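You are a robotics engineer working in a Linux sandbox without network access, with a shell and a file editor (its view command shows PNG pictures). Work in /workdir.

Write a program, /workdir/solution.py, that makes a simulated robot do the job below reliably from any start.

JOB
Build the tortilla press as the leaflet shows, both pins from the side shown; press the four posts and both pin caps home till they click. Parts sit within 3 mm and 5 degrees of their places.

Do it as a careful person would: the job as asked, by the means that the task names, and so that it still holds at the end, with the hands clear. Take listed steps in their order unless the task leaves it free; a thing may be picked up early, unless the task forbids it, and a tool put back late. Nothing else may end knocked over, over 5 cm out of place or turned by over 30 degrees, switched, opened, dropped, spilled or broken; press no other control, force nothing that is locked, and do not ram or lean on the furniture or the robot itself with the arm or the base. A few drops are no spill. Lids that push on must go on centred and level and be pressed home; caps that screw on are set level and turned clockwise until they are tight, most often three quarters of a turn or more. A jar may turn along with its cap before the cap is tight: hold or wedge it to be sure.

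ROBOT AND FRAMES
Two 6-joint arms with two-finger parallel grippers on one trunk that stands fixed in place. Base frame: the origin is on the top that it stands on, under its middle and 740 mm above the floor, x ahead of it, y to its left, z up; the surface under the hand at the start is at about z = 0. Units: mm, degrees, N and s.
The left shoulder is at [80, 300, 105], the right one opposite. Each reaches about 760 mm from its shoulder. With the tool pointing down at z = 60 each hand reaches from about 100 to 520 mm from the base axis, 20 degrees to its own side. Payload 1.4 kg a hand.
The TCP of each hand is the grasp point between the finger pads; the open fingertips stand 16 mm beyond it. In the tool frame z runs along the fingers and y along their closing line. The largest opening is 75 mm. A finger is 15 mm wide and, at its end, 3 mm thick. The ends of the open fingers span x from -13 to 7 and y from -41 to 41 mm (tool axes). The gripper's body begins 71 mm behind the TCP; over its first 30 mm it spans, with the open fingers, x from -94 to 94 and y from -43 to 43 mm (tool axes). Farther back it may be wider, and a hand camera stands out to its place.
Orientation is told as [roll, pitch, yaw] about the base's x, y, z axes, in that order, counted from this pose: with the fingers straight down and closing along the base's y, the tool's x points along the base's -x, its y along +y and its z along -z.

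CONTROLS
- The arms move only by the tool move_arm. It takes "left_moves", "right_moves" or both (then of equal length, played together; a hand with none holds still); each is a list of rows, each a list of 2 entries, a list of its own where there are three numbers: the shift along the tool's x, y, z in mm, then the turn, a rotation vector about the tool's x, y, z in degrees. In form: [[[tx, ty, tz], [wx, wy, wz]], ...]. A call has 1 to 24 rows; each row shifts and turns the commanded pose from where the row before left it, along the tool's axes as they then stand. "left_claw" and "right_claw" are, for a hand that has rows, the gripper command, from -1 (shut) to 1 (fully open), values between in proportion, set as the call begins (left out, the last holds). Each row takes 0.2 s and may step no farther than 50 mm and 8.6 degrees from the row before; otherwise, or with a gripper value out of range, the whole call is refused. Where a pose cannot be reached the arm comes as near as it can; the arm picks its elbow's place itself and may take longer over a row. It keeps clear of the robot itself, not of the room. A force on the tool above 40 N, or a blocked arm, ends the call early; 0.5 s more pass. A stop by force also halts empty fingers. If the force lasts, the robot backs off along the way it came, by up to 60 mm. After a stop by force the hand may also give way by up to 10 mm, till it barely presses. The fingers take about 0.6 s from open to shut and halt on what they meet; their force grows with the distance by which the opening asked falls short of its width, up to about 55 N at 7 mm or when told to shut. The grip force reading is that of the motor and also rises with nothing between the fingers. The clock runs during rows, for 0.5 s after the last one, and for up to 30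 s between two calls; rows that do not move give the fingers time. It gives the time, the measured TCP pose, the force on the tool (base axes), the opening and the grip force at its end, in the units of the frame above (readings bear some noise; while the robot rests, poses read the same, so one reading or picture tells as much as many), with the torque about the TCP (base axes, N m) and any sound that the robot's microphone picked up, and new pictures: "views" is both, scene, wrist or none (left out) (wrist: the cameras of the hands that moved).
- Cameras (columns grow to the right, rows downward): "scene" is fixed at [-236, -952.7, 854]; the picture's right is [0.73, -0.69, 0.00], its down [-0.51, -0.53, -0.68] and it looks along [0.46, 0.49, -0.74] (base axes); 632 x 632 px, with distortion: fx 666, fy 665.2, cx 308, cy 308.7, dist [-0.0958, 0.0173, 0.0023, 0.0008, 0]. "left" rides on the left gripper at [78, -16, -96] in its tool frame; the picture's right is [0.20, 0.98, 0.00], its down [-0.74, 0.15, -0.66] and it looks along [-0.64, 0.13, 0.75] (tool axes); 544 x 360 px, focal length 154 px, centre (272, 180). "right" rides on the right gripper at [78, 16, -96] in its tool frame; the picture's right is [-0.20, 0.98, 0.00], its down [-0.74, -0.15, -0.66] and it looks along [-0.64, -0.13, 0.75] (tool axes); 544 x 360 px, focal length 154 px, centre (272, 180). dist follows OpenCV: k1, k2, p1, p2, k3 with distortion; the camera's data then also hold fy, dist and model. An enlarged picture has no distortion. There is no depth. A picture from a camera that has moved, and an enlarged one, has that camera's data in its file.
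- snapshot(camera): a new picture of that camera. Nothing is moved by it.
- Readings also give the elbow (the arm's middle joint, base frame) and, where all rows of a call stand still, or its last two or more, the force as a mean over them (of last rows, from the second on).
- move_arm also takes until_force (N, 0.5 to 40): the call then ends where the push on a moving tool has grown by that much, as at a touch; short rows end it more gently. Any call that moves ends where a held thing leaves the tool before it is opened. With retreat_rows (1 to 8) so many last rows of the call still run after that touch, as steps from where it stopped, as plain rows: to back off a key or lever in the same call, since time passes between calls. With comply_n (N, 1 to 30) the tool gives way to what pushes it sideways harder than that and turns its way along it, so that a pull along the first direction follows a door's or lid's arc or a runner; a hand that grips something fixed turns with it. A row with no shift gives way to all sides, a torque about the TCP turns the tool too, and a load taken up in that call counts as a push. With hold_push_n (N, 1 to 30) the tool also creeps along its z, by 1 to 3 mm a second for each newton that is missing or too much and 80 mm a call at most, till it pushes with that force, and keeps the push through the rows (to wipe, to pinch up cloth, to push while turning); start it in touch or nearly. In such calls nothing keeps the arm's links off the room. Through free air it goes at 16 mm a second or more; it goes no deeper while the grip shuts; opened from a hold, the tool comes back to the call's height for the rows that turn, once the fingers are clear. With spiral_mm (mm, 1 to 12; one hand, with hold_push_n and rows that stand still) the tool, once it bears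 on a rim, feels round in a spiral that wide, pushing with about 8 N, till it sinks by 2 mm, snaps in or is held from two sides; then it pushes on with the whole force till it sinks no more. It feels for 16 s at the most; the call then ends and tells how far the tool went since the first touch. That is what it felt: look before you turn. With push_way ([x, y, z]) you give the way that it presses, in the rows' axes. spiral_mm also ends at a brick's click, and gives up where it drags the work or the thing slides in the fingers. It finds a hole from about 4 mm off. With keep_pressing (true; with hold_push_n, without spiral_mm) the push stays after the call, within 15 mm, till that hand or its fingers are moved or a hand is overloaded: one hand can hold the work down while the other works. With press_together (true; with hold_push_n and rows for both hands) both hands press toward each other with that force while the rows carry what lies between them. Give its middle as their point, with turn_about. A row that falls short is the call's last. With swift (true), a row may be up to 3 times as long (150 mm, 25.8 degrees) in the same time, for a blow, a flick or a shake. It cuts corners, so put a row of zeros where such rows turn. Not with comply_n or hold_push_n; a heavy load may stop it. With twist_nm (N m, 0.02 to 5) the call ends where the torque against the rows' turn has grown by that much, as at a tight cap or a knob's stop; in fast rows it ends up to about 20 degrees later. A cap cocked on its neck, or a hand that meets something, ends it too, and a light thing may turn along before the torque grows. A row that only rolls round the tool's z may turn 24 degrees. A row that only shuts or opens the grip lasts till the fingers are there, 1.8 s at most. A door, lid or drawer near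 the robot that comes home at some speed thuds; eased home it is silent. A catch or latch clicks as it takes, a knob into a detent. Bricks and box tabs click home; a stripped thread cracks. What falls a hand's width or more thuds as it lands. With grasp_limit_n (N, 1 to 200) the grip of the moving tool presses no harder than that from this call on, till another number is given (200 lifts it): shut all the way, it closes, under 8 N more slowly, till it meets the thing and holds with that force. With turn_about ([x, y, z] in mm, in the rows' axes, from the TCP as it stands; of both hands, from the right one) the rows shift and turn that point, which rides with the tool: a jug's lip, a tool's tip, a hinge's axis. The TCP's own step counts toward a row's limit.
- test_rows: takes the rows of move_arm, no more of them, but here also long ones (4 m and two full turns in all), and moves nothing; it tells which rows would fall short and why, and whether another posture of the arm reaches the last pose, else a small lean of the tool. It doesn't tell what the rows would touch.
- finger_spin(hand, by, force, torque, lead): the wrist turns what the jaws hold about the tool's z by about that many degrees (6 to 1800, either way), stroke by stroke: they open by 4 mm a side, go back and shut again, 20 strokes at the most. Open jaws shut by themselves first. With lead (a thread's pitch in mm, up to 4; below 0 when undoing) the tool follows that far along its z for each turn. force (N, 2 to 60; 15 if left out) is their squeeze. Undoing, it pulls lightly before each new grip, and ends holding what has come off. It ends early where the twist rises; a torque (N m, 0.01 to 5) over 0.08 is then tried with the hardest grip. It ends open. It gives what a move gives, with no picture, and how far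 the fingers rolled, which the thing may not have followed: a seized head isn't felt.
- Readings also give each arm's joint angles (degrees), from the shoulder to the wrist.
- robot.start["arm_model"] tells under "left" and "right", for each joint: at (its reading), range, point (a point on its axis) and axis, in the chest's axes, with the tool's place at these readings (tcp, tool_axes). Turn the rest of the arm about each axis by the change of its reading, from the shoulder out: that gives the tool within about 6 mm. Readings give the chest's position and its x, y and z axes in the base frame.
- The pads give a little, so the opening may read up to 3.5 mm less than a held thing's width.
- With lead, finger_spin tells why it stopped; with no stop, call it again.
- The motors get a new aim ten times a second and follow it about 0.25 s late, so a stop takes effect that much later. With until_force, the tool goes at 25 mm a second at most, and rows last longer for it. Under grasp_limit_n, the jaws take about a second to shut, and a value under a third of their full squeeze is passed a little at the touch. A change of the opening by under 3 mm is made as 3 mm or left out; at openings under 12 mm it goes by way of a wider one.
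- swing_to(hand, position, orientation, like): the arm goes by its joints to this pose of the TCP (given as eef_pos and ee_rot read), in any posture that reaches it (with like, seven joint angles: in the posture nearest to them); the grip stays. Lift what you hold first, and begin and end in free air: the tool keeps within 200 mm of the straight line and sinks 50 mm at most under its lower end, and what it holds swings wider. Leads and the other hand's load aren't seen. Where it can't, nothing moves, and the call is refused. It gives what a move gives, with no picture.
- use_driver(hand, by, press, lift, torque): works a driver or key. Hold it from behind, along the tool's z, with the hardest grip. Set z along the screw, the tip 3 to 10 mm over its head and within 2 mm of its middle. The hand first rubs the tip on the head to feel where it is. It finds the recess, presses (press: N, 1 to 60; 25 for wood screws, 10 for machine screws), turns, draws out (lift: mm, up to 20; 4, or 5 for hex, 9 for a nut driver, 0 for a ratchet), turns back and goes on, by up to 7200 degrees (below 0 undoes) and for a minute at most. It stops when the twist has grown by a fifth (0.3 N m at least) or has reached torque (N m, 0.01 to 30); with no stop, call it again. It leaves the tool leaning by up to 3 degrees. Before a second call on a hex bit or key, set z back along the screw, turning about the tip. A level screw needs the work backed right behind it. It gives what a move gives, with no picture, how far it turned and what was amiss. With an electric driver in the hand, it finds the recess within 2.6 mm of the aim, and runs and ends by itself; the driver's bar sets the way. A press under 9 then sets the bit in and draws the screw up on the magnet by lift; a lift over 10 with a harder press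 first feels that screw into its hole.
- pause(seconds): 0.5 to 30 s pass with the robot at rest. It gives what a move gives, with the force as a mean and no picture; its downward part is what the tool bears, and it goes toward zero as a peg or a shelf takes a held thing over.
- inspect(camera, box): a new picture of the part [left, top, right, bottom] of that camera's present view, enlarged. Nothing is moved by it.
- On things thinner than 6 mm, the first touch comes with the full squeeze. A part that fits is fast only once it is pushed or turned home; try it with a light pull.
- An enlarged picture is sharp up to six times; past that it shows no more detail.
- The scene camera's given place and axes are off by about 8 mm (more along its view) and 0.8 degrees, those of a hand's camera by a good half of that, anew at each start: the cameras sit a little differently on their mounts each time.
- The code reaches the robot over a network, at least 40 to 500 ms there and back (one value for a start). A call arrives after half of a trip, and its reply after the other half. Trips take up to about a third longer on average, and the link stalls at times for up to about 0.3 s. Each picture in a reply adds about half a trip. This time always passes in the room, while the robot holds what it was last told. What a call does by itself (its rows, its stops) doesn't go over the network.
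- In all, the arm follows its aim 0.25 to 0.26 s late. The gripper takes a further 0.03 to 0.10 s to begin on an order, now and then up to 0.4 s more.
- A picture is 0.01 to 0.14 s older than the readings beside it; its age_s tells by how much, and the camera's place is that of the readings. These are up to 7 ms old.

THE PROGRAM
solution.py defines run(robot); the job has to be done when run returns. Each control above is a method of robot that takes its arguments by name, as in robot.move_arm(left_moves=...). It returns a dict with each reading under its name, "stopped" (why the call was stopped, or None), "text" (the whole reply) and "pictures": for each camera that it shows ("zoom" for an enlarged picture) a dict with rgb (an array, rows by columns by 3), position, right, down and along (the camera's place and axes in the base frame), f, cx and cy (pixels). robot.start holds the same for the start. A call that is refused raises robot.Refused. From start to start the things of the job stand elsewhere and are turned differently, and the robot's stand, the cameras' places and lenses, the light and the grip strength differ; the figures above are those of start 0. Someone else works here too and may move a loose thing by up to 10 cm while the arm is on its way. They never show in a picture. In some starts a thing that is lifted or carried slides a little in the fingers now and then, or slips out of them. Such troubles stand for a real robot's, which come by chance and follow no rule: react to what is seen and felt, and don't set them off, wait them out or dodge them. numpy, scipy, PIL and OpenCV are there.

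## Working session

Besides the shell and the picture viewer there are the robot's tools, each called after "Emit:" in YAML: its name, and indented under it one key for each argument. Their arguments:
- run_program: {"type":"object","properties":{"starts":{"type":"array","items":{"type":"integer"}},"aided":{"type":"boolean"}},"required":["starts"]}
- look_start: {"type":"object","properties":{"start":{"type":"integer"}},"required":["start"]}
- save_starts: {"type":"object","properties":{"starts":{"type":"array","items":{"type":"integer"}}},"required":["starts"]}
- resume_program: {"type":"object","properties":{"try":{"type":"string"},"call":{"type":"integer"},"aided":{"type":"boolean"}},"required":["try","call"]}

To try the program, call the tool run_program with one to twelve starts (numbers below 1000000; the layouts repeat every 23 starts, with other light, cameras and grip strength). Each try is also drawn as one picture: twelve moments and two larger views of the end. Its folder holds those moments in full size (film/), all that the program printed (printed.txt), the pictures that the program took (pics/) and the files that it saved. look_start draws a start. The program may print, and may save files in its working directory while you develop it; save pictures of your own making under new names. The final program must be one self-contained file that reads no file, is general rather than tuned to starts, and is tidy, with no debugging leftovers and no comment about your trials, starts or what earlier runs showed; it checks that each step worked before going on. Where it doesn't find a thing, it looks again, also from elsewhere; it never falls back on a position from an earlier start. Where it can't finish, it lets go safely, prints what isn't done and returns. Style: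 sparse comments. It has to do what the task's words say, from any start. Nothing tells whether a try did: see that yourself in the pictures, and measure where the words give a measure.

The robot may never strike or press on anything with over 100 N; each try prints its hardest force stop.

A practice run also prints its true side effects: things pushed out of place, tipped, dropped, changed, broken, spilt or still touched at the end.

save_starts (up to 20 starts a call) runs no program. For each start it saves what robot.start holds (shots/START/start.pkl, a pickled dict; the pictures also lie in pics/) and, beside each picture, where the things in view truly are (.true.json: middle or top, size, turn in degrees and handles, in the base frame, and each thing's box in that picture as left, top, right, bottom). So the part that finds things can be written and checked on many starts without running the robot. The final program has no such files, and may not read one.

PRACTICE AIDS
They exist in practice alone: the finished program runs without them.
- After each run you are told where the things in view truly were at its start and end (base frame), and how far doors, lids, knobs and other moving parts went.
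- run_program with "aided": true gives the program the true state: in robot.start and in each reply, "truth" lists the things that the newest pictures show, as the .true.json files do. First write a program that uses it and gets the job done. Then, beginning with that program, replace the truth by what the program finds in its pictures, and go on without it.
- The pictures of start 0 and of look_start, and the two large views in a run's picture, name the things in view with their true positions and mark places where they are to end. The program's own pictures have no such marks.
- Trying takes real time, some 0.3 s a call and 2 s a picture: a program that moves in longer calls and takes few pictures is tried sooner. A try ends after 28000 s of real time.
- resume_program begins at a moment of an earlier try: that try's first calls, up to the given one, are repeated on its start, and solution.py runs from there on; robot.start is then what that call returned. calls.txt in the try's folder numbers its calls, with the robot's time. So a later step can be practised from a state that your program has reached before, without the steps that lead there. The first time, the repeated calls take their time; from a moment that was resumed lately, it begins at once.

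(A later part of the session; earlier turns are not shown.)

```bash
cd /workdir; cat src/g_find.py
```

```text
POSTS = {"short post": (24, 60, HINGE_X), "tall post": (32, 84, FULCRUM_X)}
Bar = namedtuple("Bar", "seat x z hold hover clear pitch")
BARS = {"lid": Bar(shift(0, 0, DECK), HINGE_X, 57, (4.5, 32, (-10, 0, 10)), (18, 0, 70), 26, 0),
        "lever": Bar(shift(0, 0, DECK + 42), FULCRUM_X, 81, (15, 14, (-12, 0, 12)), (0, 0, 52), 9, 4)}
SMALL = (*POSTS, "pin", "cap")
PARTS = ("base", "lid", "lever", *SMALL)
HALF_TURN = pose(rot(180 * Z))
UPRIGHT = (np.eye(3),)
ON_ANY_FACE = (rot(90 * X), rot(90 * Y), np.eye(3), rot(180 * X))

# A spot is a dark place that tells a part's ends apart: its point, two lighter points beside it, and its normal.
Kind = namedtuple("Kind", "shape count colour fill enough rests flip spots contrast", defaults=(0.75, 0.8, UPRIGHT, None, (), 0.2))


def holes(x, y, z):
    return [np.array([(x, side * y, z), (x + 7.2, side * y, z), (x - 7.2, side * y, z), side * Y]) for side in (-1, 1)]


def post_kind(name, colour):
    width, height, _ = POSTS[name]
    return Kind(post_shape(width, height), 2, colour, rests=ON_ANY_FACE, flip=about(height / 2 * Z, 180 * Y), spots=holes(0, 8, height - 15))


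KINDS = {
    "base": Kind(base_shape(), 1, "wood", flip=HALF_TURN),
    "lid": Kind(lid_shape(), 1, "wood", flip=HALF_TURN),
    "rack": Kind(rack_shape(), 1, "wood"),
    "board": Kind(board_shape(), 1, "wood", flip=HALF_TURN, contrast=0.65,
                  spots=[np.array([(x, y, z), (-27, 10, 8), (24, 5, 8), Z]) for x, y, z in CAP_PLACES]),
    "crate": Kind(crate_shape(), 1, "wood"),
    "leaflet": Kind(leaflet_shape(), 1, "paper", 0.5),
    "lever": Kind(lever_shape(), 1, "red", enough=0.74, rests=(np.eye(3), rot(90 * X), rot(-90 * X)), flip=about(10.5 * X, 180 * Z),
                  spots=[np.array([(125, 0, 27), (80, 0, 24), (65, 0, 24), Z]), *holes(FULCRUM_X, 15, 12),
                         *(np.array([(125, 0, 39), (85, 0, 39), (70, 0, 39), side * Y]) for side in (-1, 1))]),
    "tall post": post_kind("tall post", "red"),
    "jar": Kind(jar_shape(), 2, "red", 0.3, 0.5),
    "short post": post_kind("short post", "brown"),
    "pin": Kind(pin_shape(), 2, "brass", 0.5, 0.66, (rot(-4 * X),)),
    "cap": Kind(cap_shape(), 2, "black", rests=(np.eye(3), rot(90 * X), rot(-90 * X)), flip=HALF_TURN, spots=holes(0, 9, 0)[:1]),
}
Sighting = namedtuple("Sighting", "score seen oriented flat thing")


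def core_of(name):
    """Points that show a thing's own colour from every side."""
    if name == "jar":
        return 18 * Z + 18 * spokes(Z, 10)
    if name == "leaflet":
        return np.array([(-99 + 155 * s, y, 265 * s) for s in (0.05, 0.33, 0.62, 0.9) for y in (-190, -95, 0, 95, 190)])
    solid = KINDS[name].shape.solids[0]
    return np.vstack([solid.centre, solid.centre + 0.62 * (solid.corners[::len(solid.corners) // 8] - solid.centre)])


def floors(things, P):
    """The height of the top that a small part would lie on at each point."""
    out = np.zeros(len(P))
    for thing in things:
        if KINDS[thing.name].colour == "wood":
            solid = thing.shape.solids[0]
            top = apply(thing.T, solid.corners)[:, 2].max()
            within = solid.distance(apply(inv(thing.T), P * (1, 1, 0) + (top - 4) * Z)) < 0
            out[within] = np.maximum(out[within], round(top, 1))
    return out


class Finder:
    """Finds things in one view by their colour and their edges."""

    def __init__(self, cell, view):
        self.cell, self.view, self.depth_doubt = cell, view, 4.0
        self.tones = np.log(cv2.GaussianBlur(view.rgb.astype(np.float32), (0, 0), 1.0) + 12)
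        r, g, b = np.moveaxis(self.tones, 2, 0)
        hues = np.dstack([r - g, g - b, g])
        uv = view.project(table_grid(10))
        table = self.at(hues, uv[view.inside(uv) & ~self.at(self.cover(0), uv)])
        table = table[(np.abs(table[:, :2] - 0.04) < 0.14).all(1) & (table[:, 2] > 4)]
        red, yellow, light = np.moveaxis(hues - (np.median(table, 0) if len(table) > 30 else (0.04, 0.05, 5)), 2, 0)
        grey = (np.abs(red) < 0.15) & (np.abs(yellow) < 0.12)
        self.colours = {
            "wood": (yellow > 0.11) & (yellow < 0.7) & (red < 0.75 * yellow + 0.1),
            "red": (red > 0.25) & (red > 0.9 * yellow),
            "brown": (red > 0.11) & (red < 0.55) & (red > yellow) & (light < 0),
            "brass": (yellow > 0.42) & (red < 0.65 * yellow),
            "black": grey & (light < -0.5),
            "grey": grey,
            "paper": (red < 0.2) & (yellow < 0.25) & (light > -0.45),
        }

    def at(self, image, uv):
        uv = np.clip(np.rint(uv), 0, self.view.size - 1).astype(int)
        return image[uv[..., 1], uv[..., 0]]

    def cover(self, level, colour=None):
        """The pixels that are taken by the robot and by known things that rise above a level or have that colour."""
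        view, mask = self.view, np.zeros(self.view.size[::-1], np.uint8)
        for thing, _ in view.screens:
            alike = thing.name in KINDS and KINDS[thing.name].colour == colour
            for solid in thing.shape.solids:
                P = apply(thing.T, solid.corners)
                C = apply(inv(view.T), P)
                if (alike or P[:, 2].max() > level + 3) and (C[:, 2] > 15).sum() > 2:
                    hull = cv2.convexHull(np.int32(view.pixels(C[C[:, 2] > 15]).clip(-9000, 9000)))
                    cv2.fillConvexPoly(mask, hull, 1)
        return mask > 0

    def guesses(self, name, shape, fell=None):
        """The likeliest poses from a search over all places, turns and ways to rest; near where it fell it may lean on things."""
        kind, view, core = KINDS[name], self.view, core_of(name)
        rests, keep = kind.rests, 7
        size = np.ptp(shape.corners(), axis=0).max()
        step, found = np.clip(size / 24, 2.5, 10), []
        yaws = {"jar": [0], "leaflet": range(-27, 28, 3)}.get(name, np.arange(0, 360, np.clip(900 / size, 4, 15)))
        grid = table_grid(step)
        grid = grid[view.inside(view.project(grid), -view.f * size / 600) & (apply(inv(view.T), grid)[:, 2] > 60)]
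        grid[:, 2] = floors(self.cell.things, grid) if name in SMALL else 0
        if fell is not None:
            rests, keep = [*rests, *(rot(angle * axis) @ R for R in rests[:2] for axis in (X, Y) for angle in (-38, -18, 18, 38))], 4
            grid = grid[np.linalg.norm(grid[:, :2] - fell[:2], axis=1) < 190] * (1, 1, 0) + 12 * Z
        for level in np.unique(grid[:, 2]):
            # 1: the right colour, 0: hidden, -1: another colour
            cover, own = self.cover(level if fell is None else DECK + PLATE, kind.colour), self.colours[kind.colour]
            cover[[0, -1]] = cover[:, [0, -1]] = True
            fitting = np.where(cover, 0, np.where(own, 1, -1)).astype(np.int8)
            ground = cover | ~own & (self.colours["grey"] | self.colours["wood"] & (level > 0))
            for R in rests:
                rest = pose(R, -(R @ core.mean(0)) * (1, 1, 0) - (shape.corners() @ R[2]).min() * Z)
                halo = spokes(Z, 12) * (np.ptp(apply(rest, shape.corners()), axis=0) * 0.7 + 14)
                P = grid[grid[:, 2] == level]
                if size < 100:
                    P = P[self.at(fitting, view.project(P + apply(rest, core.mean(0)))) > 0]
                for yaw in yaws:
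                    T = flat(0, 0, yaw) @ rest
                    votes = self.at(fitting, view.project(P[:, None] + apply(T, core)))
                    places = P[((votes > 0).mean(1) > 0.29) & ((votes < 0).mean(1) <= 1 - kind.fill)]
                    if size < 100:
                        places = places[self.at(ground, view.project(places[:, None] + apply(flat(0, 0, yaw), halo))).mean(1) > 0.6]
                    found += self.rate(shape, T, places, step)
        out, k = [], np.ptp(shape.corners(), axis=0).argmax()

        def alike(T, U):
            cos = T[:3, k] @ U[:3, k]
            return np.linalg.norm(apply(T - U, core.mean(0))) < size / 3 and (abs(cos) if name in SMALL else min(cos, T[:3, 2] @ U[:3, 2])) > 0.9

        for _, T in sorted(found, key=lambda f: -f[0]):
            if len(out) < keep and not any(alike(T, U) for U in out):
                out.append(T)
        return out

    def rate(self, shape, T, places, step):
        view, out = self.view, []
        tiles = np.floor(places[:, :2] / (0.3 * view.T[2, 3] + 60)) @ (1, 100)
        for tile in np.unique(tiles):
            poses = np.tile(T, ((tiles == tile).sum(), 1, 1))
            poses[:, :3, 3] += places[tiles == tile]
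            middle = poses[len(poses) // 2]
            edges = shape.outline(apply(inv(middle), view.T[:3, 3]))
            scale = view.f / np.linalg.norm(middle[:3, 3] - view.T[:3, 3])
            score = view.agreement([a[::1 + len(a) // 70] for a in edges], poses, max(2.0, 0.6 * step * scale))
            out += [(score[k], poses[k]) for k in np.argsort(-score)[:4]]
        return out

    def judge(self, thing):
        """How well the picture bears a thing out, what share of it can be seen, and how dark its spots are."""
        view, kind = self.view, KINDS[thing.name]
        samples = view.samples(thing, 3.0)
        whole = len(view.samples(thing, 3.0, True)[0])
        if len(samples[0]) < 12:
            return 0.0, 0.0, 0.0
        share = edge_rows(view, thing, samples, 0.9)[2] @ samples[2] / samples[2].sum()
        core = apply(thing.T, core_of(thing.name))
        fill = self.at(self.colours[kind.colour], view.project(core))[view.shows(core, thing)]
        if thing.name == "pin":
            shaft = apply(thing.T, np.outer(range(15, 80, 5), Y))
            wooden = self.at(self.colours["wood"], view.project(shaft))[view.shows(shaft, thing)]
            share *= 1 - 0.5 * wooden.sum() / max(len(wooden), 1)
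        darks = []
        for spot in kind.spots:
            P, normal = apply(thing.T, spot[:3]), thing.T[:3, :3] @ spot[3]
            if view.shows(P, thing).all() and normal @ unit(view.T[:3, 3] - P[0]) > 0.3:
                tones = self.at(self.tones[..., 0], view.project(P))
                darks.append(np.clip((tones[1:].min() - tones[0] - kind.contrast) / 0.2, -1, 1))
        dark = np.mean(darks or [0])
        return share * min(1, 0.3 + fill.sum() / max(len(fill), 1) / kind.fill) + 0.1 * dark, len(samples[0]) / whole, dark

    def refine(self, thing, slack, lean=0.0):
        size, ray = np.ptp(thing.corners(), axis=0).max(), unit(thing.middle() - self.view.T[:3, 3])
        tilt = lean + 0.06 * self.depth_doubt + 0.3
        root = np.diag([slack, slack, 0.3 + lean * size / 200, tilt, tilt, min(8, 120 * slack / size)])
        root[:3, 2] += self.depth_doubt * ray
        spread = (shift(*thing.middle()), root)
        tie = Tie(None, thing, *spread)
        thing.T = search([self.view], thing, [spread], 1800 if lean else 480)
        fit([(self.view, thing)], [thing], [tie], 3 + size / 100)
        return self.judge(thing)

    def denies(self, thing):
        """Whether the place of a known thing is in plain sight and the thing is not there."""
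        T = thing.T
        score, seen, _ = self.refine(thing, 3)
        thing.T = T
        return seen > 0.7 and score < KINDS[thing.name].enough - 0.3

    def sight(self, name, shape, T, lean=0.0, before=None):
        """Refines a guess, and the same one turned end for end unless a pose before tells; with lean it need not lie flat."""
        kind = KINDS[name]
        thing = Part(name, shape, T @ kind.flip if before is not None and T[:3, 0] @ before[:3, 0] < 0 else T)
        slack = np.clip(np.ptp(shape.corners(), axis=0).max() / 30, 2, 7) * (1 + lean / 10)
        first = (*self.refine(thing, slack, lean), thing)
        if kind.flip is None or before is not None or first[0] < 0.4:
            return Sighting(*first[:2], True, not lean, thing)
        twin = Part(name, shape, thing.T @ kind.flip)
        worse, (score, seen, dark, thing) = sorted([first, (*self.refine(twin, 1.5), twin)], key=lambda r: r[0])
        told = not kind.spots or dark > -0.1 and dark - worse[2] > 0.7 and (dark > 0 or name == "cap")
        return Sighting(score, seen, told and score - worse[0] > 0.06, not lean, thing)

    def land(self, thing):
        """Fits a thing that may lean, and moves it along the line of sight till it rests on what is known."""
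        for lean in (9, 0):
            ray = unit(thing.middle() - self.view.T[:3, 3])
            thing.T = shift(*-50 * ray) @ thing.T
            thing.T = shift(*self.cell.drop(thing, ray) * ray) @ thing.T
            if lean:
                self.refine(thing, 4, lean)
        return thing.T

    def sightings(self, part, shape):
        name, enough = part.name, KINDS[part.name].enough
        holders = self.cell.named("base" if name in BARS else "board")
        places = [shift(*p) for p in {"pin": PIN_PLACES, "cap": CAP_PLACES}.get(name, ())]
        before = part.T if name in ("base", "board") else None
        out = [self.sight(name, shape, T, 0, before) for T in self.guesses(name, shape)] if holders or not places else []
        if name in PARTS[1:]:
            fallen = [] if part.T is None else [shift(0, 0, -depth) @ part.T for depth in {0, self.cell.drop(part)}]
            doubtful = [s.thing.T for s in sorted(out, key=lambda s: -s.score) if s.score > 0.4 and s.seen > 0.6 and (fallen or s.score < enough)][:2]
            if fallen and name in (*POSTS, "pin"):
                doubtful = [self.land(Part(name, shape, T)) for T in doubtful + self.guesses(name, shape, part.middle())]
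            for T in doubtful + fallen:
                s = self.sight(name, shape, T, 9)
                if -7 < s.thing.corners()[:, 2].min() < 75:
                    out.append(s._replace(score=s.score - 0.04))
        if before is not None:
            s = self.sight(name, shape, before, 0, before)
            out.append(s._replace(score=s.score + (0.25 if name == "base" else 0.05)))
        for holder in holders:
            for place in [BARS[name].seat] if name in BARS and part.T is not None else places:
                thing = Part(name, shape, holder.T @ place, holder)
                score, seen, _ = self.refine(thing, 2.5 if name in BARS else 0.8)
                out.append(Sighting(score + (0.1 if name in BARS else 0.27), seen, True, False, thing))
        return sorted(out, key=lambda s: -s.score)


class Survey:
    """Looks for missing things, first with the scene camera, then with the hands' cameras where it has not seen."""
    STEP = 20

    def __init__(self, cell):
        self.cell, self.grid = cell, table_grid(self.STEP)
        self.missing = [Part(name, kind.shape) for name, kind in KINDS.items() for _ in range(kind.count)]
        self.unseen, self.hints, self.spent = np.ones(len(self.grid)), [], {}
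        self.riders, self.trained, self.aligned, self.mislaid = [], [], False, set()

    def forget(self, thing):
        if thing in self.cell.things:
            self.cell.things.remove(thing)
            (self.riders if thing.built else self.missing).append(thing)
            self.mislaid.add(thing.name)
            for other in [t for t in self.cell.things if t.parent is thing]:
                self.forget(other)

    def whole(self, part):
        """A missing part's shape with all that is built onto it."""
        shape = part.shape
        for rider in self.riders:
            shape = shape.joined(rider.shape, inv(part.T) @ rider.T) if rider.parent is part else shape
        return shape

    def clashes(self, thing):
        """Whether it would take up room that something else has."""
        solid = thing.shape.solids[0]
        inner = apply(thing.T, np.vstack([solid.centre, solid.centre + 0.6 * (solid.corners - solid.centre)]))
        inner[:, 2] += max(0, -thing.corners()[:, 2].min())
        return self.cell.gaps(inner, np.zeros(len(inner))).min() < -1.5

    def reach(self, P):
        return np.min([np.linalg.norm(P - arm.chain.foot, axis=-1) for arm in self.cell.arms], 0)

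    def take(self, finder, part, found, lies_flat):
        cell, view = self.cell, finder.view
        self.missing.remove(part)
        if part.T is None:
            part.T = found.T
        cell.things += [t for t in self.riders if t.parent is part]
        self.riders = [t for t in self.riders if t.parent is not part]
        cell.carry(part, found.T)
        level = floors(cell.things, part.middle()[None])[0] if part.name in SMALL else 0
        below = [t for t in cell.things if level and floors([t], part.middle()[None])[0] == level]
        part.parent, part.floor = found.parent or next(iter(below), None), level if lies_flat else None
        part.doubt = np.array([5, 5, 0.3, 0.5, 0.5, 2.5] if lies_flat else [1.5, 1.5, 0.3, 0.3, 0.3, 0.8] if found.parent else [5, 5, 4, 4, 4, 4])
        part.level()
        cell.things.append(part)
        view.screens.append((part, 0.7))
        if part.name == "base":
            cell.keep_in_sight(apply(part.T, [(x, y, 50) for x in range(-130, 131, 20) for y in range(-100, 101, 25)]))
        if view.carrier is cell.scene and not self.aligned and KINDS[part.name].colour == "wood":
            self.align(view)
            finder.depth_doubt = max(4.0, finder.depth_doubt / 2)

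    def align(self, view):
        """Corrects the scene camera's height and tilt, so that what it has found lies flat on the table."""
        things, scene = self.cell.things, self.cell.scene
        ties = [Tie(None, t, shift(*t.middle()), (30, 30, 0.1, 0.03, 0.03, 5)) for t in things]
        ties.append(Tie(None, Thing(T=camera_pose(self.cell.picture("scene"))), scene.T, (7, 7, 12, 0.7, 0.7, 0.7)))
        ties[-1].b = scene
        for width in (14.0, 3.0):
            fit([(view, t) for t in things], things + [scene], ties, width)

    def plain(self, s, view):
        """Whether enough of a thing was seen; a small one that leans has to be seen whole and from near by."""
        if s.thing.name in SMALL and not s.flat and not s.thing.parent:
            return s.seen > 0.8 and s.score > KINDS[s.thing.name].enough + 0.05 and view.carrier is not self.cell.scene
        return s.seen > (0.65 if s.thing.name == "leaflet" else 0.5)

    def examine(self, view, names=KINDS, doubting=False):
        finder, cell = Finder(self.cell, view), self.cell
        if view.carrier is cell.scene and not self.aligned:
            finder.depth_doubt = 20.0
        for thing in [t for t in cell.things if doubting and not t.built and t.name != "base"]:
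            if thing in cell.things and finder.denies(thing):
                log('  gone', thing.name, thing.middle().round())
                self.forget(thing)
        view.screens = cell.screens(next((arm for arm in cell.arms if arm.hand is view.carrier), None))
        # The wooden things are much alike, so the best sightings among them are taken first.
        for name, extra in [(n, 0.1) for n in names if KINDS[n].colour == "wood"] + [(n, 0) for n in names]:
            wanted = [t for t in self.missing if t.name == name]
            for s in finder.sightings(wanted[-1], self.whole(wanted[-1])) if wanted else ():
                if wanted and s.seen > 0.15 and s.score > KINDS[name].enough - 0.15 and not self.clashes(s.thing):
                    log('  sight', name, '%.2f %.2f %d' % s[:3], s.thing.middle().round())
                    if s.score > KINDS[name].enough + extra and s.oriented and self.plain(s, view):
                        self.take(finder, wanted.pop(), s.thing, s.flat)
                    elif self.reach(s.thing.middle()) < 680:
                        self.hints.append((s.score * min(1, 0.5 + s.seen) + 0.3 * (name == "leaflet"), s.thing))
        self.aligned = self.aligned or bool(cell.things)
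        P = self.grid + np.outer(floors(cell.things, self.grid) + 10, Z)
        sharp = view.f / np.linalg.norm(P - view.T[:3, 3], axis=1) > 0.7
        self.unseen[sharp & view.shows(P)] *= 0.1

    def look_from(self, arm, target):
        cell = self.cell
        plain = cell.view(arm, cell.picture(arm.side))
        shown = {t: len(plain.samples(t)[0]) for t in cell.things if KINDS[t.name].colour == "wood" and not t.built}
        anchors = sorted([t for t in shown if shown[t] > 25], key=shown.get, reverse=True)
        for anchor in anchors[:1] + [t for t in anchors[1:] if np.linalg.norm(t.middle() - target) < 200]:
            try:
                cell.observe(arm, [anchor], anchor.corners())
            except Lost:
                self.forget(anchor)
        self.examine(cell.mosaic(arm, target + 185 * spokes(Z, 12), 1.4))
        if not cell.named("leaflet"):
            self.examine(cell.view(arm, cell.robot.snapshot(camera=arm.side)["pictures"][arm.side]), ["leaflet"])

    def next_target(self, needed, thorough):
        """Where to look next, from how far and in which directions; None if there is no need to."""
        cell, names = self.cell, [t.name for t in self.missing]
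        urgent = [t for t in self.missing if t.name in needed]
        if not urgent and not (thorough and self.missing):
            return None
        self.hints = sorted([(w, t) for w, t in self.hints if t.name in names and (t in urgent or not self.clashes(t))], key=lambda h: h[0])
        while self.hints and self.hints[-1][0] > 0.6:
            thing = self.hints[-1][1]
            self.hints = [(w, t) for w, t in self.hints if np.linalg.norm(t.middle() - thing.middle()) > 60]
            visits = self.spent[tuple(thing.middle() // 70)] = self.spent.get(tuple(thing.middle() // 70), 0) + 1
            if visits <= 2 and thing.name == "leaflet":
                return thing.middle(), 420, [unit(thing.T[:3, 0] - 0.8 * Z)]
            if visits <= 2 + 2 * (thing.name in needed):
                side = rot(50 * (visits // 3) * Z) @ thing.T[:3, 1] * (1, 1, 0) * (-1) ** visits
                return thing.middle(), 230 if thing.name == "cap" else 330, [unit(side * (thing.name in SMALL) - Z)]
        places = [t.middle() for t in urgent if t.T is not None] or [t.middle() for t in cell.things if t.name in PARTS] or [(300, 0, 0)]
        near = np.linalg.norm(self.grid[:, None] - places, axis=2).min(1)
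        interest = self.unseen * (np.exp(-(near / 170) ** 2) + 0.15 * bool(urgent)) * (self.reach(self.grid) < 620) * (self.grid[:, 0] > 0)
        interest = cv2.GaussianBlur(interest.reshape(len(np.unique(self.grid[:, 1])), -1), (0, 0), 70 / self.STEP).ravel()
        return (self.grid[interest.argmax()], 340, [-Z]) if urgent or interest.max() > 0.25 else None

    def run(self, needed=(), thorough=False):
        """Looks for what is needed and for what has been mislaid; if thorough, for all that may stand in the way."""
        cell, grid = self.cell, table_grid(60)
        self.unseen, self.spent, self.hints = np.ones(len(self.grid)), {}, []
        self.examine(cell.mosaic(None, np.vstack([grid, grid + 270 * Z]), 1.5), doubting=True)
        needed = {*needed, *self.mislaid}
        self.hints += [(0.62, t) for t in self.missing if t.name in needed and t.T is not None]
        for _ in range(14):
            fresh = [arm for arm in cell.arms if arm not in self.trained and cell.named("base")][:1]
            choice = (cell.named("base")[0].middle(), 330, [-Z]) if fresh else self.next_target(needed | self.mislaid, thorough)
            if choice is None:
                break
            self.trained += fresh
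            arm = cell.overlook(*choice, fresh)
            log('survey', [t.name for t in self.missing], choice[0].round(), arm and arm.side)
            if arm:
                self.look_from(arm, choice[0])
                cell.park(arm)
            self.unseen[np.linalg.norm(self.grid - choice[0], axis=1) < 90] *= 0.3
        self.mislaid.clear()
```

```bash
cd /workdir; cat src/h_plan.py; sed -n 1,230p src/i_job.py
```

```text
Grasp = namedtuple("Grasp", "T width opening cost")
Transfer = namedtuple("Transfer", "arm grasp source target")


def grasp(point, closing, approach, width, cost=0.0, spare=13):
    """The tool's pose on a part, with the pads' middle at the point."""
    y, z = unit(closing), unit(approach)
    return Grasp(pose(np.column_stack([np.cross(y, z), y, z]), point) @ inv(Cell.PAD), width, min(width + spare, 75), cost)


def post_grasps(width, height):
    out = []
    for flip in (-1, 1):
        for closing, face, across, depth in ((X, Y, width, 8), (Y, X, 16, width / 2)):
            for angle in np.arange(-180, 180, 7.5):
                back = np.cos(np.radians(angle)) * Z + np.sin(np.radians(angle)) * face
                aside = face * np.clip(2 * back @ face, -1, 1) * max(11.3 - depth, 0)
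                out.append(grasp(aside + (height - 11) * Z, flip * closing, -back, across, 0.3 * (across == 16)))
                if 35 < abs(angle) < 145:
                    out.append(grasp(aside + height / 2 * Z, flip * closing, -back, across))
                if abs(abs(angle) - 90) < 20 or abs(angle) > 130:
                    out += [grasp(aside + z * Z, flip * closing, -back, across, 1.5, 7) for z in (9, height - 8)]
        if height < 66:
            out += [grasp(3.3 * side * Y + height / 2 * Z, flip * Z, -side * Y + lean * X, height, 1.0, 11)
                    for side in (-1, 1) for lean in (-0.3, 0, 0.3)]
    return out


def bar_grasps(middle, z, offsets):
    return [grasp((middle + dx, 0, z), flip * Y, rot(Y * tilt) @ -Z, 30, (dx / 25) ** 2, 16)
            for flip in (-1, 1) for tilt in range(-45, 46, 5) for dx in offsets]


def side_grasps(up):
    """For the lever when one of its sides is up."""
    return [grasp((15 + dx, 8 * up, 12), flip * Z, rot(Z * tilt) @ Y * -up, 24, (dx / 25) ** 2, 9)
            for flip in (-1, 1) for tilt in range(-40, 41, 10) for dx in (-24, 0, 24)]


def fitting(shape, grasps):
    """The grasps in which the open gripper keeps off the part itself."""
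    def clear(g):
        balls = gripper_balls(int(g.opening), 0)
        return min((s.distance(apply(g.T, balls[:, :3])) - balls[:, 3]).min() for s in shape.solids) > 4

    return [g for g in grasps if clear(g)]


def pin_grasps():
    out = [grasp((0, -2.5, 2.2), flip * X, rot(X * tilt) @ -Z, 18, spare=11) for flip in (-1, 1) for tilt in range(-55, 56, 5)]
    return out + [grasp((0, y, z), flip * X, rot(X * tilt) @ -Z, 8, 4 + y / 20, 12)
                  for y, z in ((26, 2.0), (40, 2.4), (54, 2.8)) for flip in (-1, 1) for tilt in (-20, 0, 20)]


def cap_grasps():
    out = []
    for flip in (-1, 1):
        out += [grasp((0, 3, 2.2), flip * X, rot(X * tilt) @ -Z, 18, spare=11) for tilt in range(-55, 56, 5)]
        out += [grasp((0, 4.5, 3.5), flip * X, rot(X * tilt) @ -Z, 18, 0.5, 11) for tilt in range(-65, -39, 5)]
        out += [grasp((0, -4.5, 3.5), flip * X, rot(X * tilt) @ -Z, 18, 0.5, 11) for tilt in range(40, 66, 5)]
        out += [grasp(4.2 * Z, flip * Y, rot(Y * tilt) @ -Z, 18, abs(tilt) / 40, 11) for tilt in (-20, 0, 20)]
    return out


def head_pushes():
    """Poses in which the shut fingers bear on a pin's head with a broad face rather than with their sharp tips."""
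    def bearing(yaw, lean, touch, height=0.0, cost=0.0):
        return Grasp(pose(rot(X * lean) @ rot(Z * yaw) @ DOWN, (0, -8, height)) @ shift(*np.negative(touch)), 0, 0, cost)

    out = [bearing(90, 42, (-15.4, 0, 6))]
    for yaw, side in ((0, 1), (180, -1)):
        out += [bearing(yaw, 10, (-3, 4.8 * side, 4)), bearing(yaw, -3, (-3, 6.1 * side, -4), 8.9, 2.0)]
    return out


def spun(T, angles):
    """Poses of a round part that differ only by a turn about its axis."""
    y = T[:3, 1]
    x = unit(np.cross(y, Z)) if abs(y[2]) < 0.9 else T[:3, 0]
    return [pose(np.column_stack([x, y, np.cross(x, y)]), T[:3, 3]) @ pose(rot(Y * a)) for a in angles]


class Station:
    """Equivalent poses of a part, the way in and the push beyond (room offsets), and a price on tool poses."""

    def __init__(self, poses, ways=((0, 0, 40),), push=(0, 0, 0), cost=0.0, price=None, on=None):
        self.poses, self.ways, self.push, self.cost, self.price, self.on = np.array(poses), ways, push, cost, price, on
        self.opening, self.force, self.helper = 75, None, []

    def postures(self, arm, tool):
        """The joint angles of an arm that pushes here: as they are, and as they are asked for."""
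        return [arm.loaded(tool, self.poses[0, :3, 3], share * self.force) for share in (0, 1)]


def tilt_of(tools):
    return np.degrees(np.arccos(np.clip(-tools[..., 2, 2], -1, 1)))


class Planner:
    """Finds the cheapest series of up to four pick-and-place transfers; clearances are checked as needed."""
    EXTREMES = np.array([(78, 0, -96, 18), (-92, 30, -45, 0), (-92, -30, -45, 0), (-44, 0, -180, 40)], float)
    TRANSFER = 7.0

    def __init__(self, cell, part, grasps, stations, failed=()):
        self.cell, self.part, self.grasps, self.stations, self.failed = cell, part, grasps, stations, failed
        self.frames = np.array([g.T for g in grasps])
        self.costs = [np.hstack([self.posture_costs(arm, s) for arm in cell.arms]) for s in stations]
        self.checked = set()

    def posture_costs(self, arm, station):
        tools = station.poses[:, None] @ self.frames
        cost = (tilt_of(tools) / 45) ** 2 + station.cost
        for way in [station.push, *station.ways]:
            q = arm.rough_joints(shift(*way) @ tools)
            slack = arm.chain.slack(q)
            extra = (np.maximum(13 - slack, 0) / 6) ** 2 + (np.maximum(75 - q[..., 2], 0) / 30) ** 2
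            cost = cost + np.where(slack < 2, np.inf, extra) / (1 + len(station.ways))
        for T in [T for culprit, T in self.failed if culprit is arm]:
            near = np.linalg.norm(tools[..., :3, 3] - T[:3, 3], axis=-1) < 30
            cost = cost + 2.5 * (near & ((tools[..., :3, :3] * T[:3, :3]).sum((-1, -2)) > 2.96))
        low = (tools[..., 2, :3] @ self.EXTREMES[:, :3].T + tools[..., 2, 3:] - self.EXTREMES[:, 3]).min(-1)
        return np.where((low < 6) | (tilt_of(tools) > 68), np.inf, cost + (station.price(arm, tools) if station.price else 0))

    def check(self, s, k):
        """Adds the cost of tight clearance to a choice; true if that had been done already."""
        v = self.costs[s][:, k].argmin()
        if (s, v, k) in self.checked:
            return True
        self.checked.add((s, v, k))
        station, arm, g = self.stations[s], self.cell.arms[k // len(self.grasps)], self.grasps[k % len(self.grasps)]
        tool = station.poses[v] @ g.T
        opening = min(g.opening, station.opening)
        states = [(w, opening) for w in (0 * Z, *station.ways, np.array(station.ways[0]) / 2)] + [(0 * Z, g.width)]
        room = np.min([self.cell.room(arm, shift(*w) @ tool, gap, [self.part]) for w, gap in states], 0)
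        other, own = self.cell.other(arm), arm.balls(tool, opening, arm.rough_joints(tool))
        company = [other.balls(other.true_pose(q, other.errors), 40, q) for q in (self.cell.rests[other], *station.helper[:1])]
        tips, rest = room[:24].min(), min(room[24:].min(), *(self.cell.spacing(own, balls) / 24 for balls in company))
        cost = 6 * max(1.0 - tips, 0) ** 2 + 4 * max(1.5 - rest, 0) ** 2 + 20 * (min(tips, rest) < 0.5)
        if station.force is not None:
            cost += self.strain(arm, station.postures(arm, tool)[1], station.helper[1:])
        cramped = min(np.linalg.norm(tool[:2, 3] - solid.centre[:2]) for solid in self.cell.stand.shape.solids) < 220
        self.costs[s][v, k] += cost if min(tips, rest) > 0.1 and (not cramped or arm.can_hold(tool)) else np.inf
        return False

    def strain(self, arm, q, helper):
        """The price of a push: what is asked of the joints for it has to lie in their ranges and clear of the helper."""
        def body(arm, q):
            centres, radii = arm.balls(arm.chain.tool(q), 10, q)
            return centres[radii > 0], radii[radii > 0]

        overlaps = [-5 - self.cell.spacing(body(arm, q), body(self.cell.other(arm), p)) for p in helper]
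        beyond = np.maximum(Chain.ENDS[0] - q, q - Chain.ENDS[1]).max()
        return (max(beyond + 3, 0) / 2) ** 2 + (max([0, *overlaps]) / 4) ** 2

    def solve(self):
        """Station 0 is where the part is and the last one where it has to go."""
        own = np.tile([g.cost + self.TRANSFER for g in self.grasps], 2)
        C = np.array([c.min(0) for c in self.costs])
        for _ in range(6000):
            at, layers = np.where(np.arange(len(C)) == 0, 0, np.inf), []
            for _ in range(4):
                taking = at[:-1, None] + C[:-1]
                putting = taking.min(0) + own + C
                at = putting.min(1)
                layers.append((at[-1], taking, putting))
            depth = int(np.argmin([layer[0] for layer in layers]))
            self.total = layers[depth][0]
            if not np.isfinite(self.total):
                break
            steps, target = [], len(C) - 1
            for _, taking, putting in layers[depth::-1]:
                k = putting[target].argmin()
                steps.insert(0, (taking[:, k].argmin(), k, target))
                target = steps[0][0]
            touched = [(s, k) for a, k, b in steps for s in (a, b)]
            if all([self.check(s, k) for s, k in touched]):
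                n = len(self.grasps)
                return [Transfer(self.cell.arms[k // n], self.grasps[k % n], self.chosen(a, k), self.chosen(b, k)) for a, k, b in steps]
            for s, k in touched:
                C[s, k] = self.costs[s][:, k].min()
        raise Trouble(f"no hand can bring the {self.part.name} to its place")

    def chosen(self, s, k):
        return self.stations[s], self.stations[s].poses[self.costs[s][:, k].argmin()]


ROUND, SPINS = ("pin", "cap"), range(-45, 46, 15)
FIRM = 38.0


class Missing(Trouble):
    """A part was not found in a whole search."""


class Builder:
    def __init__(self, cell):
        self.cell, self.survey = cell, Survey(cell)
        self.base = next(t for t in self.survey.missing if t.name == "base")
        self.failed, self.awkward, self.pins = [], set(), {}
        self.aimed, self.taken, self.caught = None, None, False

    def find(self, name):
        """The nearest loose part of that name; it is looked for if none is known."""
        for again in (True, False):
            parts = [t for t in self.cell.named(name) if not t.built]
            if parts and self.base in self.cell.things:
                return min(parts, key=lambda t: (t in self.awkward, np.linalg.norm(t.middle() - self.base.middle())))
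            if again:
                self.survey.run(("base", name))
        raise Missing(f"the {'base' if parts else name} cannot be found")

    def bar(self, name):
        return next((t for t in self.cell.named(name) if t.built), None) or self.find(name)

    @staticmethod
    def holds(arm):
        return arm.width - 5 < arm.gap < arm.width + 3

    def check_grip(self, arm):
        if not self.holds(arm):
            raise Lost(arm.held)

    def prepare(self):
        for arm in self.cell.arms:
            found = self.cell.find_fingers(arm)
            self.cell.park(arm)
            if not found:
                self.cell.find_fingers(arm)
        self.survey.run(PARTS, thorough=True)
        self.find("base")

    def withdraw(self):
        """Empties the hands and takes them out of the way."""
        for arm in self.cell.arms:
            arm.aim, part = arm.read, arm.held
            if part and part.built:
                self.let_go(arm, self.taken[1], self.base, None)
            elif part:
                self.put_back(arm)
                arm.held = None
                self.survey.forget(part)
            if arm.hand.T[2, 3] < 150:
                arm.lift(45)
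        for arm in self.cell.arms:
            self.cell.park(arm)

    def put_back(self, arm):
        """Returns a part to where it was taken from, or else sets it down below the hand, as long as it is held."""
        tool, opening = self.taken
        if arm.gap > 3:
            arm.lift(55)
        if arm.gap > 3:
            try:
                self.cell.park(self.cell.other(arm))
                self.cell.travel(arm, backed(tool, 40))
            except Trouble:
                tool = shift(0, 0, -self.cell.drop(arm.held)) @ arm.hand.T
        for height, pace in ((10, 12), (0, 4)):
            if arm.gap > 3:
                arm.glide(backed(tool, height), pace, touching=not height)
        if arm.gap > 3:
            self.let_go(arm, opening, None, None)

    def recover(self, trouble):
        """Gives up what is no longer certain, and looks for it anew."""
        self.failed += [self.aimed] * bool(self.aimed)
        self.aimed = None
        self.withdraw()
        if isinstance(trouble, Lost):
            thing = trouble.thing
            thing.built &= thing.name not in BARS or BARS[thing.name].x in self.pins
            self.survey.forget(self.base if thing.built else thing)
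        if isinstance(trouble, Missing):
            for thing in [t for t in self.cell.things if not t.built and t.name not in ("base", "leaflet")]:
                self.survey.forget(thing)
        self.survey.run()
        self.find("base")

    def pick(self, part, step, lift):
        """Takes a part, unless a close look shows that the plan does not suit it."""
        cell, arm, g, planned = self.cell, step.arm, step.grasp, part.T
        on_part = inv(part.T) @ step.source[1] @ g.T
        resting = [part.parent, part] if part.parent else [part]
        self.aimed = arm, part.T @ on_part
        cell.park(cell.other(arm))
        cell.travel(arm, backed(part.T @ on_part, 40), g.opening)
        for height in (22, 22, None):
            aimed = inv(arm.hand.T) @ part.T
            cell.observe(arm, resting, part.corners(), 45 if part.parent else 14)
            distance, angle = apart(planned @ on_part, part.T @ on_part)
            if distance > 12 or angle > 12 or not arm.can_hold(part.T @ on_part):
                return False
            distance, angle = apart(aimed @ on_part, inv(arm.hand.T) @ part.T @ on_part)
            if distance < 4 and angle < 3 or height is None:
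                break
            arm.settle(backed(part.T @ on_part, height))
        arm.settle(backed(part.T @ on_part, 18))
        arm.settle(part.T @ on_part, 8, 2)
        arm.set_gap(0)
        self.taken = arm.hand.T, g.opening
        slip = (inv(arm.hand.T) @ part.T @ on_part)[:3, 3]
        arm.held, arm.width = part, g.width
        arm.grip = arm.first_grip = shift(slip[0], 0, slip[2]) @ inv(g.T)
        part.parent = part.floor = None
        self.check_grip(arm)
        if lift:
            arm.lift(lift)
            arm.loosen(2 * (part.name in BARS))
            self.check_grip(arm)
        return True

    def let_go(self, arm, opening, parent, floor):
        part, arm.held = arm.held, None
        part.parent, part.floor, part.doubt = parent, floor, Part.PUT
        arm.set_gap(opening)
        arm.lift(40)
        part.level()

    def put_down(self, part, step):
        cell, arm, (station, target) = self.cell, step.arm, step.target
        floor, was = apply(target, part.shape.corners())[:, 2].min(), self.base.T
        cell.travel(arm, shift(0, 0, 40) @ target @ inv(arm.grip))
        for height in (8, None):
            self.check_grip(arm)
            if station.on:
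                cell.observe(arm, [self.base], np.vstack([part.corners(), apply(target, part.shape.corners())]), 45)
                target, was = self.base.T @ inv(was) @ target, self.base.T
            if height:
                arm.settle(shift(0, 0, height) @ target @ inv(arm.grip), 12)
        arm.glide(shift(0, 0, -0.8) @ target @ inv(arm.grip), 3, touching=True)
        self.let_go(arm, step.grasp.opening, station.on, floor)

    def vacant(self, part, poses, margin):
        """Which of the poses leave room all round the part, on whatever it would lie."""
        P = np.vstack([part.shape.corners(), part.shape.edges[::25, :3]]) @ poses[:, :3, :3].transpose(0, 2, 1) + poses[:, None, :3, 3]
        floor, room = P[..., 2].min(), np.full(P.shape[:2], np.inf)
        P[..., 2] = floor + 5
        for thing in [t for t in self.cell.things if t is not part] + [self.cell.stand]:
            for solid in thing.shape.solids:
                if apply(thing.T, solid.corners)[:, 2].max() > floor + 3:
                    room = np.minimum(room, solid.distance(apply(inv(thing.T), P)))
        return room.min(1) > margin

    def post_stations(self, post):
        width, height, _ = POSTS[post.name]
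        standing = [flat(x, y, yaw, DECK) for x, y in ((-25, -55), (-25, 0), (-25, 55), (25, -55), (25, 55)) for yaw in range(0, 180, 20)]
        lying = [flat(0, y, yaw, DECK + z) @ pose(rot(turn)) @ shift(0, 0, -height / 2) for y in (-50, 0, 50)
                 for z, turn, step in ((8, 90 * X, 20), (width / 2, 90 * Y, 30)) for yaw in range(0, 360, step)]
        poses = self.base.T @ np.array(standing + lying)
        return [Station([T, T @ HALF_TURN], on=self.base) for T in poses[self.vacant(post, poses, 10)]]

    def table_stations(self, part):
        """Free places among the known things where a large part can be laid down, turned."""
        known = ConvexHull(np.vstack([t.corners()[:, :2] for t in self.cell.things])).equations
        grid, out = table_grid(15), []
        grid = grid[((grid[:, :2] @ known[:, :2].T + known[:, 2]).max(1) < -40) & (np.linalg.norm(grid - part.T[:3, 3], axis=1) < 260)]
        for yaw in range(0, 360, 30):
            poses = np.array([flat(x, y, yaw) for x, y, _ in sorted(grid, key=lambda p: np.linalg.norm(p - part.T[:3, 3]))])
            for margin in (18, 8):
                poses_left = poses[self.vacant(part, poses, margin)]
                while len(poses_left):
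                    T = poses_left[0]
                    out.append(Station([T], cost=apart(T, part.T)[0] / 150 + (margin < 18)))
                    poses_left = poses_left[np.linalg.norm(poses_left[:, :3, 3] - T[:3, 3], axis=1) > 70]
        return out

    def plan(self, part, grasps, stations):
        """The fingers turn a round part freely about its axis, and they right a post that lies askew."""
        poses = spun(part.T, SPINS) if part.name in ROUND else [part.T]
        if part.name in POSTS and part.floor is None:
            poses = [part.T @ pose(rot(Z * turn)) for turn in range(-20, 21, 10)]
        return Planner(self.cell, part, grasps, [Station(poses), *stations], self.failed).solve()

    def reconsider(self, part):
        """A part for which there is no plan gets a close look; the next time, the small parts round it are looked for anew."""
        if part in self.awkward:
            for thing in [t for t in self.cell.things if t.name in SMALL and not t.built and np.linalg.norm(t.middle() - part.middle()) < 120]:
                self.survey.forget(thing)
        self.awkward ^= {part}
        arm = part in self.awkward and self.cell.overlook(part.middle(), 280)
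        if arm:
            part.doubt = np.maximum(part.doubt, Part.PUT)
            self.cell.observe(arm, [part.parent, part] if part.parent else [part], part.corners(), 45)

    def fetch(self, part, grasps, stations, goal, lift=38):
        """Takes up a part, if need be by way of other places, till a hand holds it as its goal needs."""
        for _ in range(9):
            try:
                step, *later = self.plan(part, grasps, [*(stations(part) if lift else []), goal])
            except Trouble:
                self.reconsider(part)
                raise
            if self.pick(part, step, lift):
                self.aimed = step.arm, step.target[1] @ step.grasp.T
                if not later:
                    return step
                self.put_down(part, step)
        raise Trouble(f"the {part.name} cannot be taken in the right way")

    def miss(self, part, seat, point=(0, 0, 0)):
        """How far a point of the part is from where it is in the seat, in the axes of the base."""
        return apply(inv(self.base.T) @ part.T, point) - apply(seat, point)

    def fit_post(self, name, side):
        cell, base, (width, height, x) = self.cell, self.base, POSTS[name]
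        post = self.find(name)
        seat = shift(x, side * POST_Y, DECK - SOCKET_DEPTH)
        step = self.fetch(post, post_grasps(width, height), self.post_stations, Station(
            [base.T @ seat, base.T @ seat @ HALF_TURN], [(0, 0, 45)], price=lambda arm, tools: (tilt_of(tools) / 9) ** 2))
        arm = step.arm
        if step.target[1][:3, 0] @ base.T[:3, 0] < 0:
            seat = seat @ HALF_TURN

        def above(z):
```

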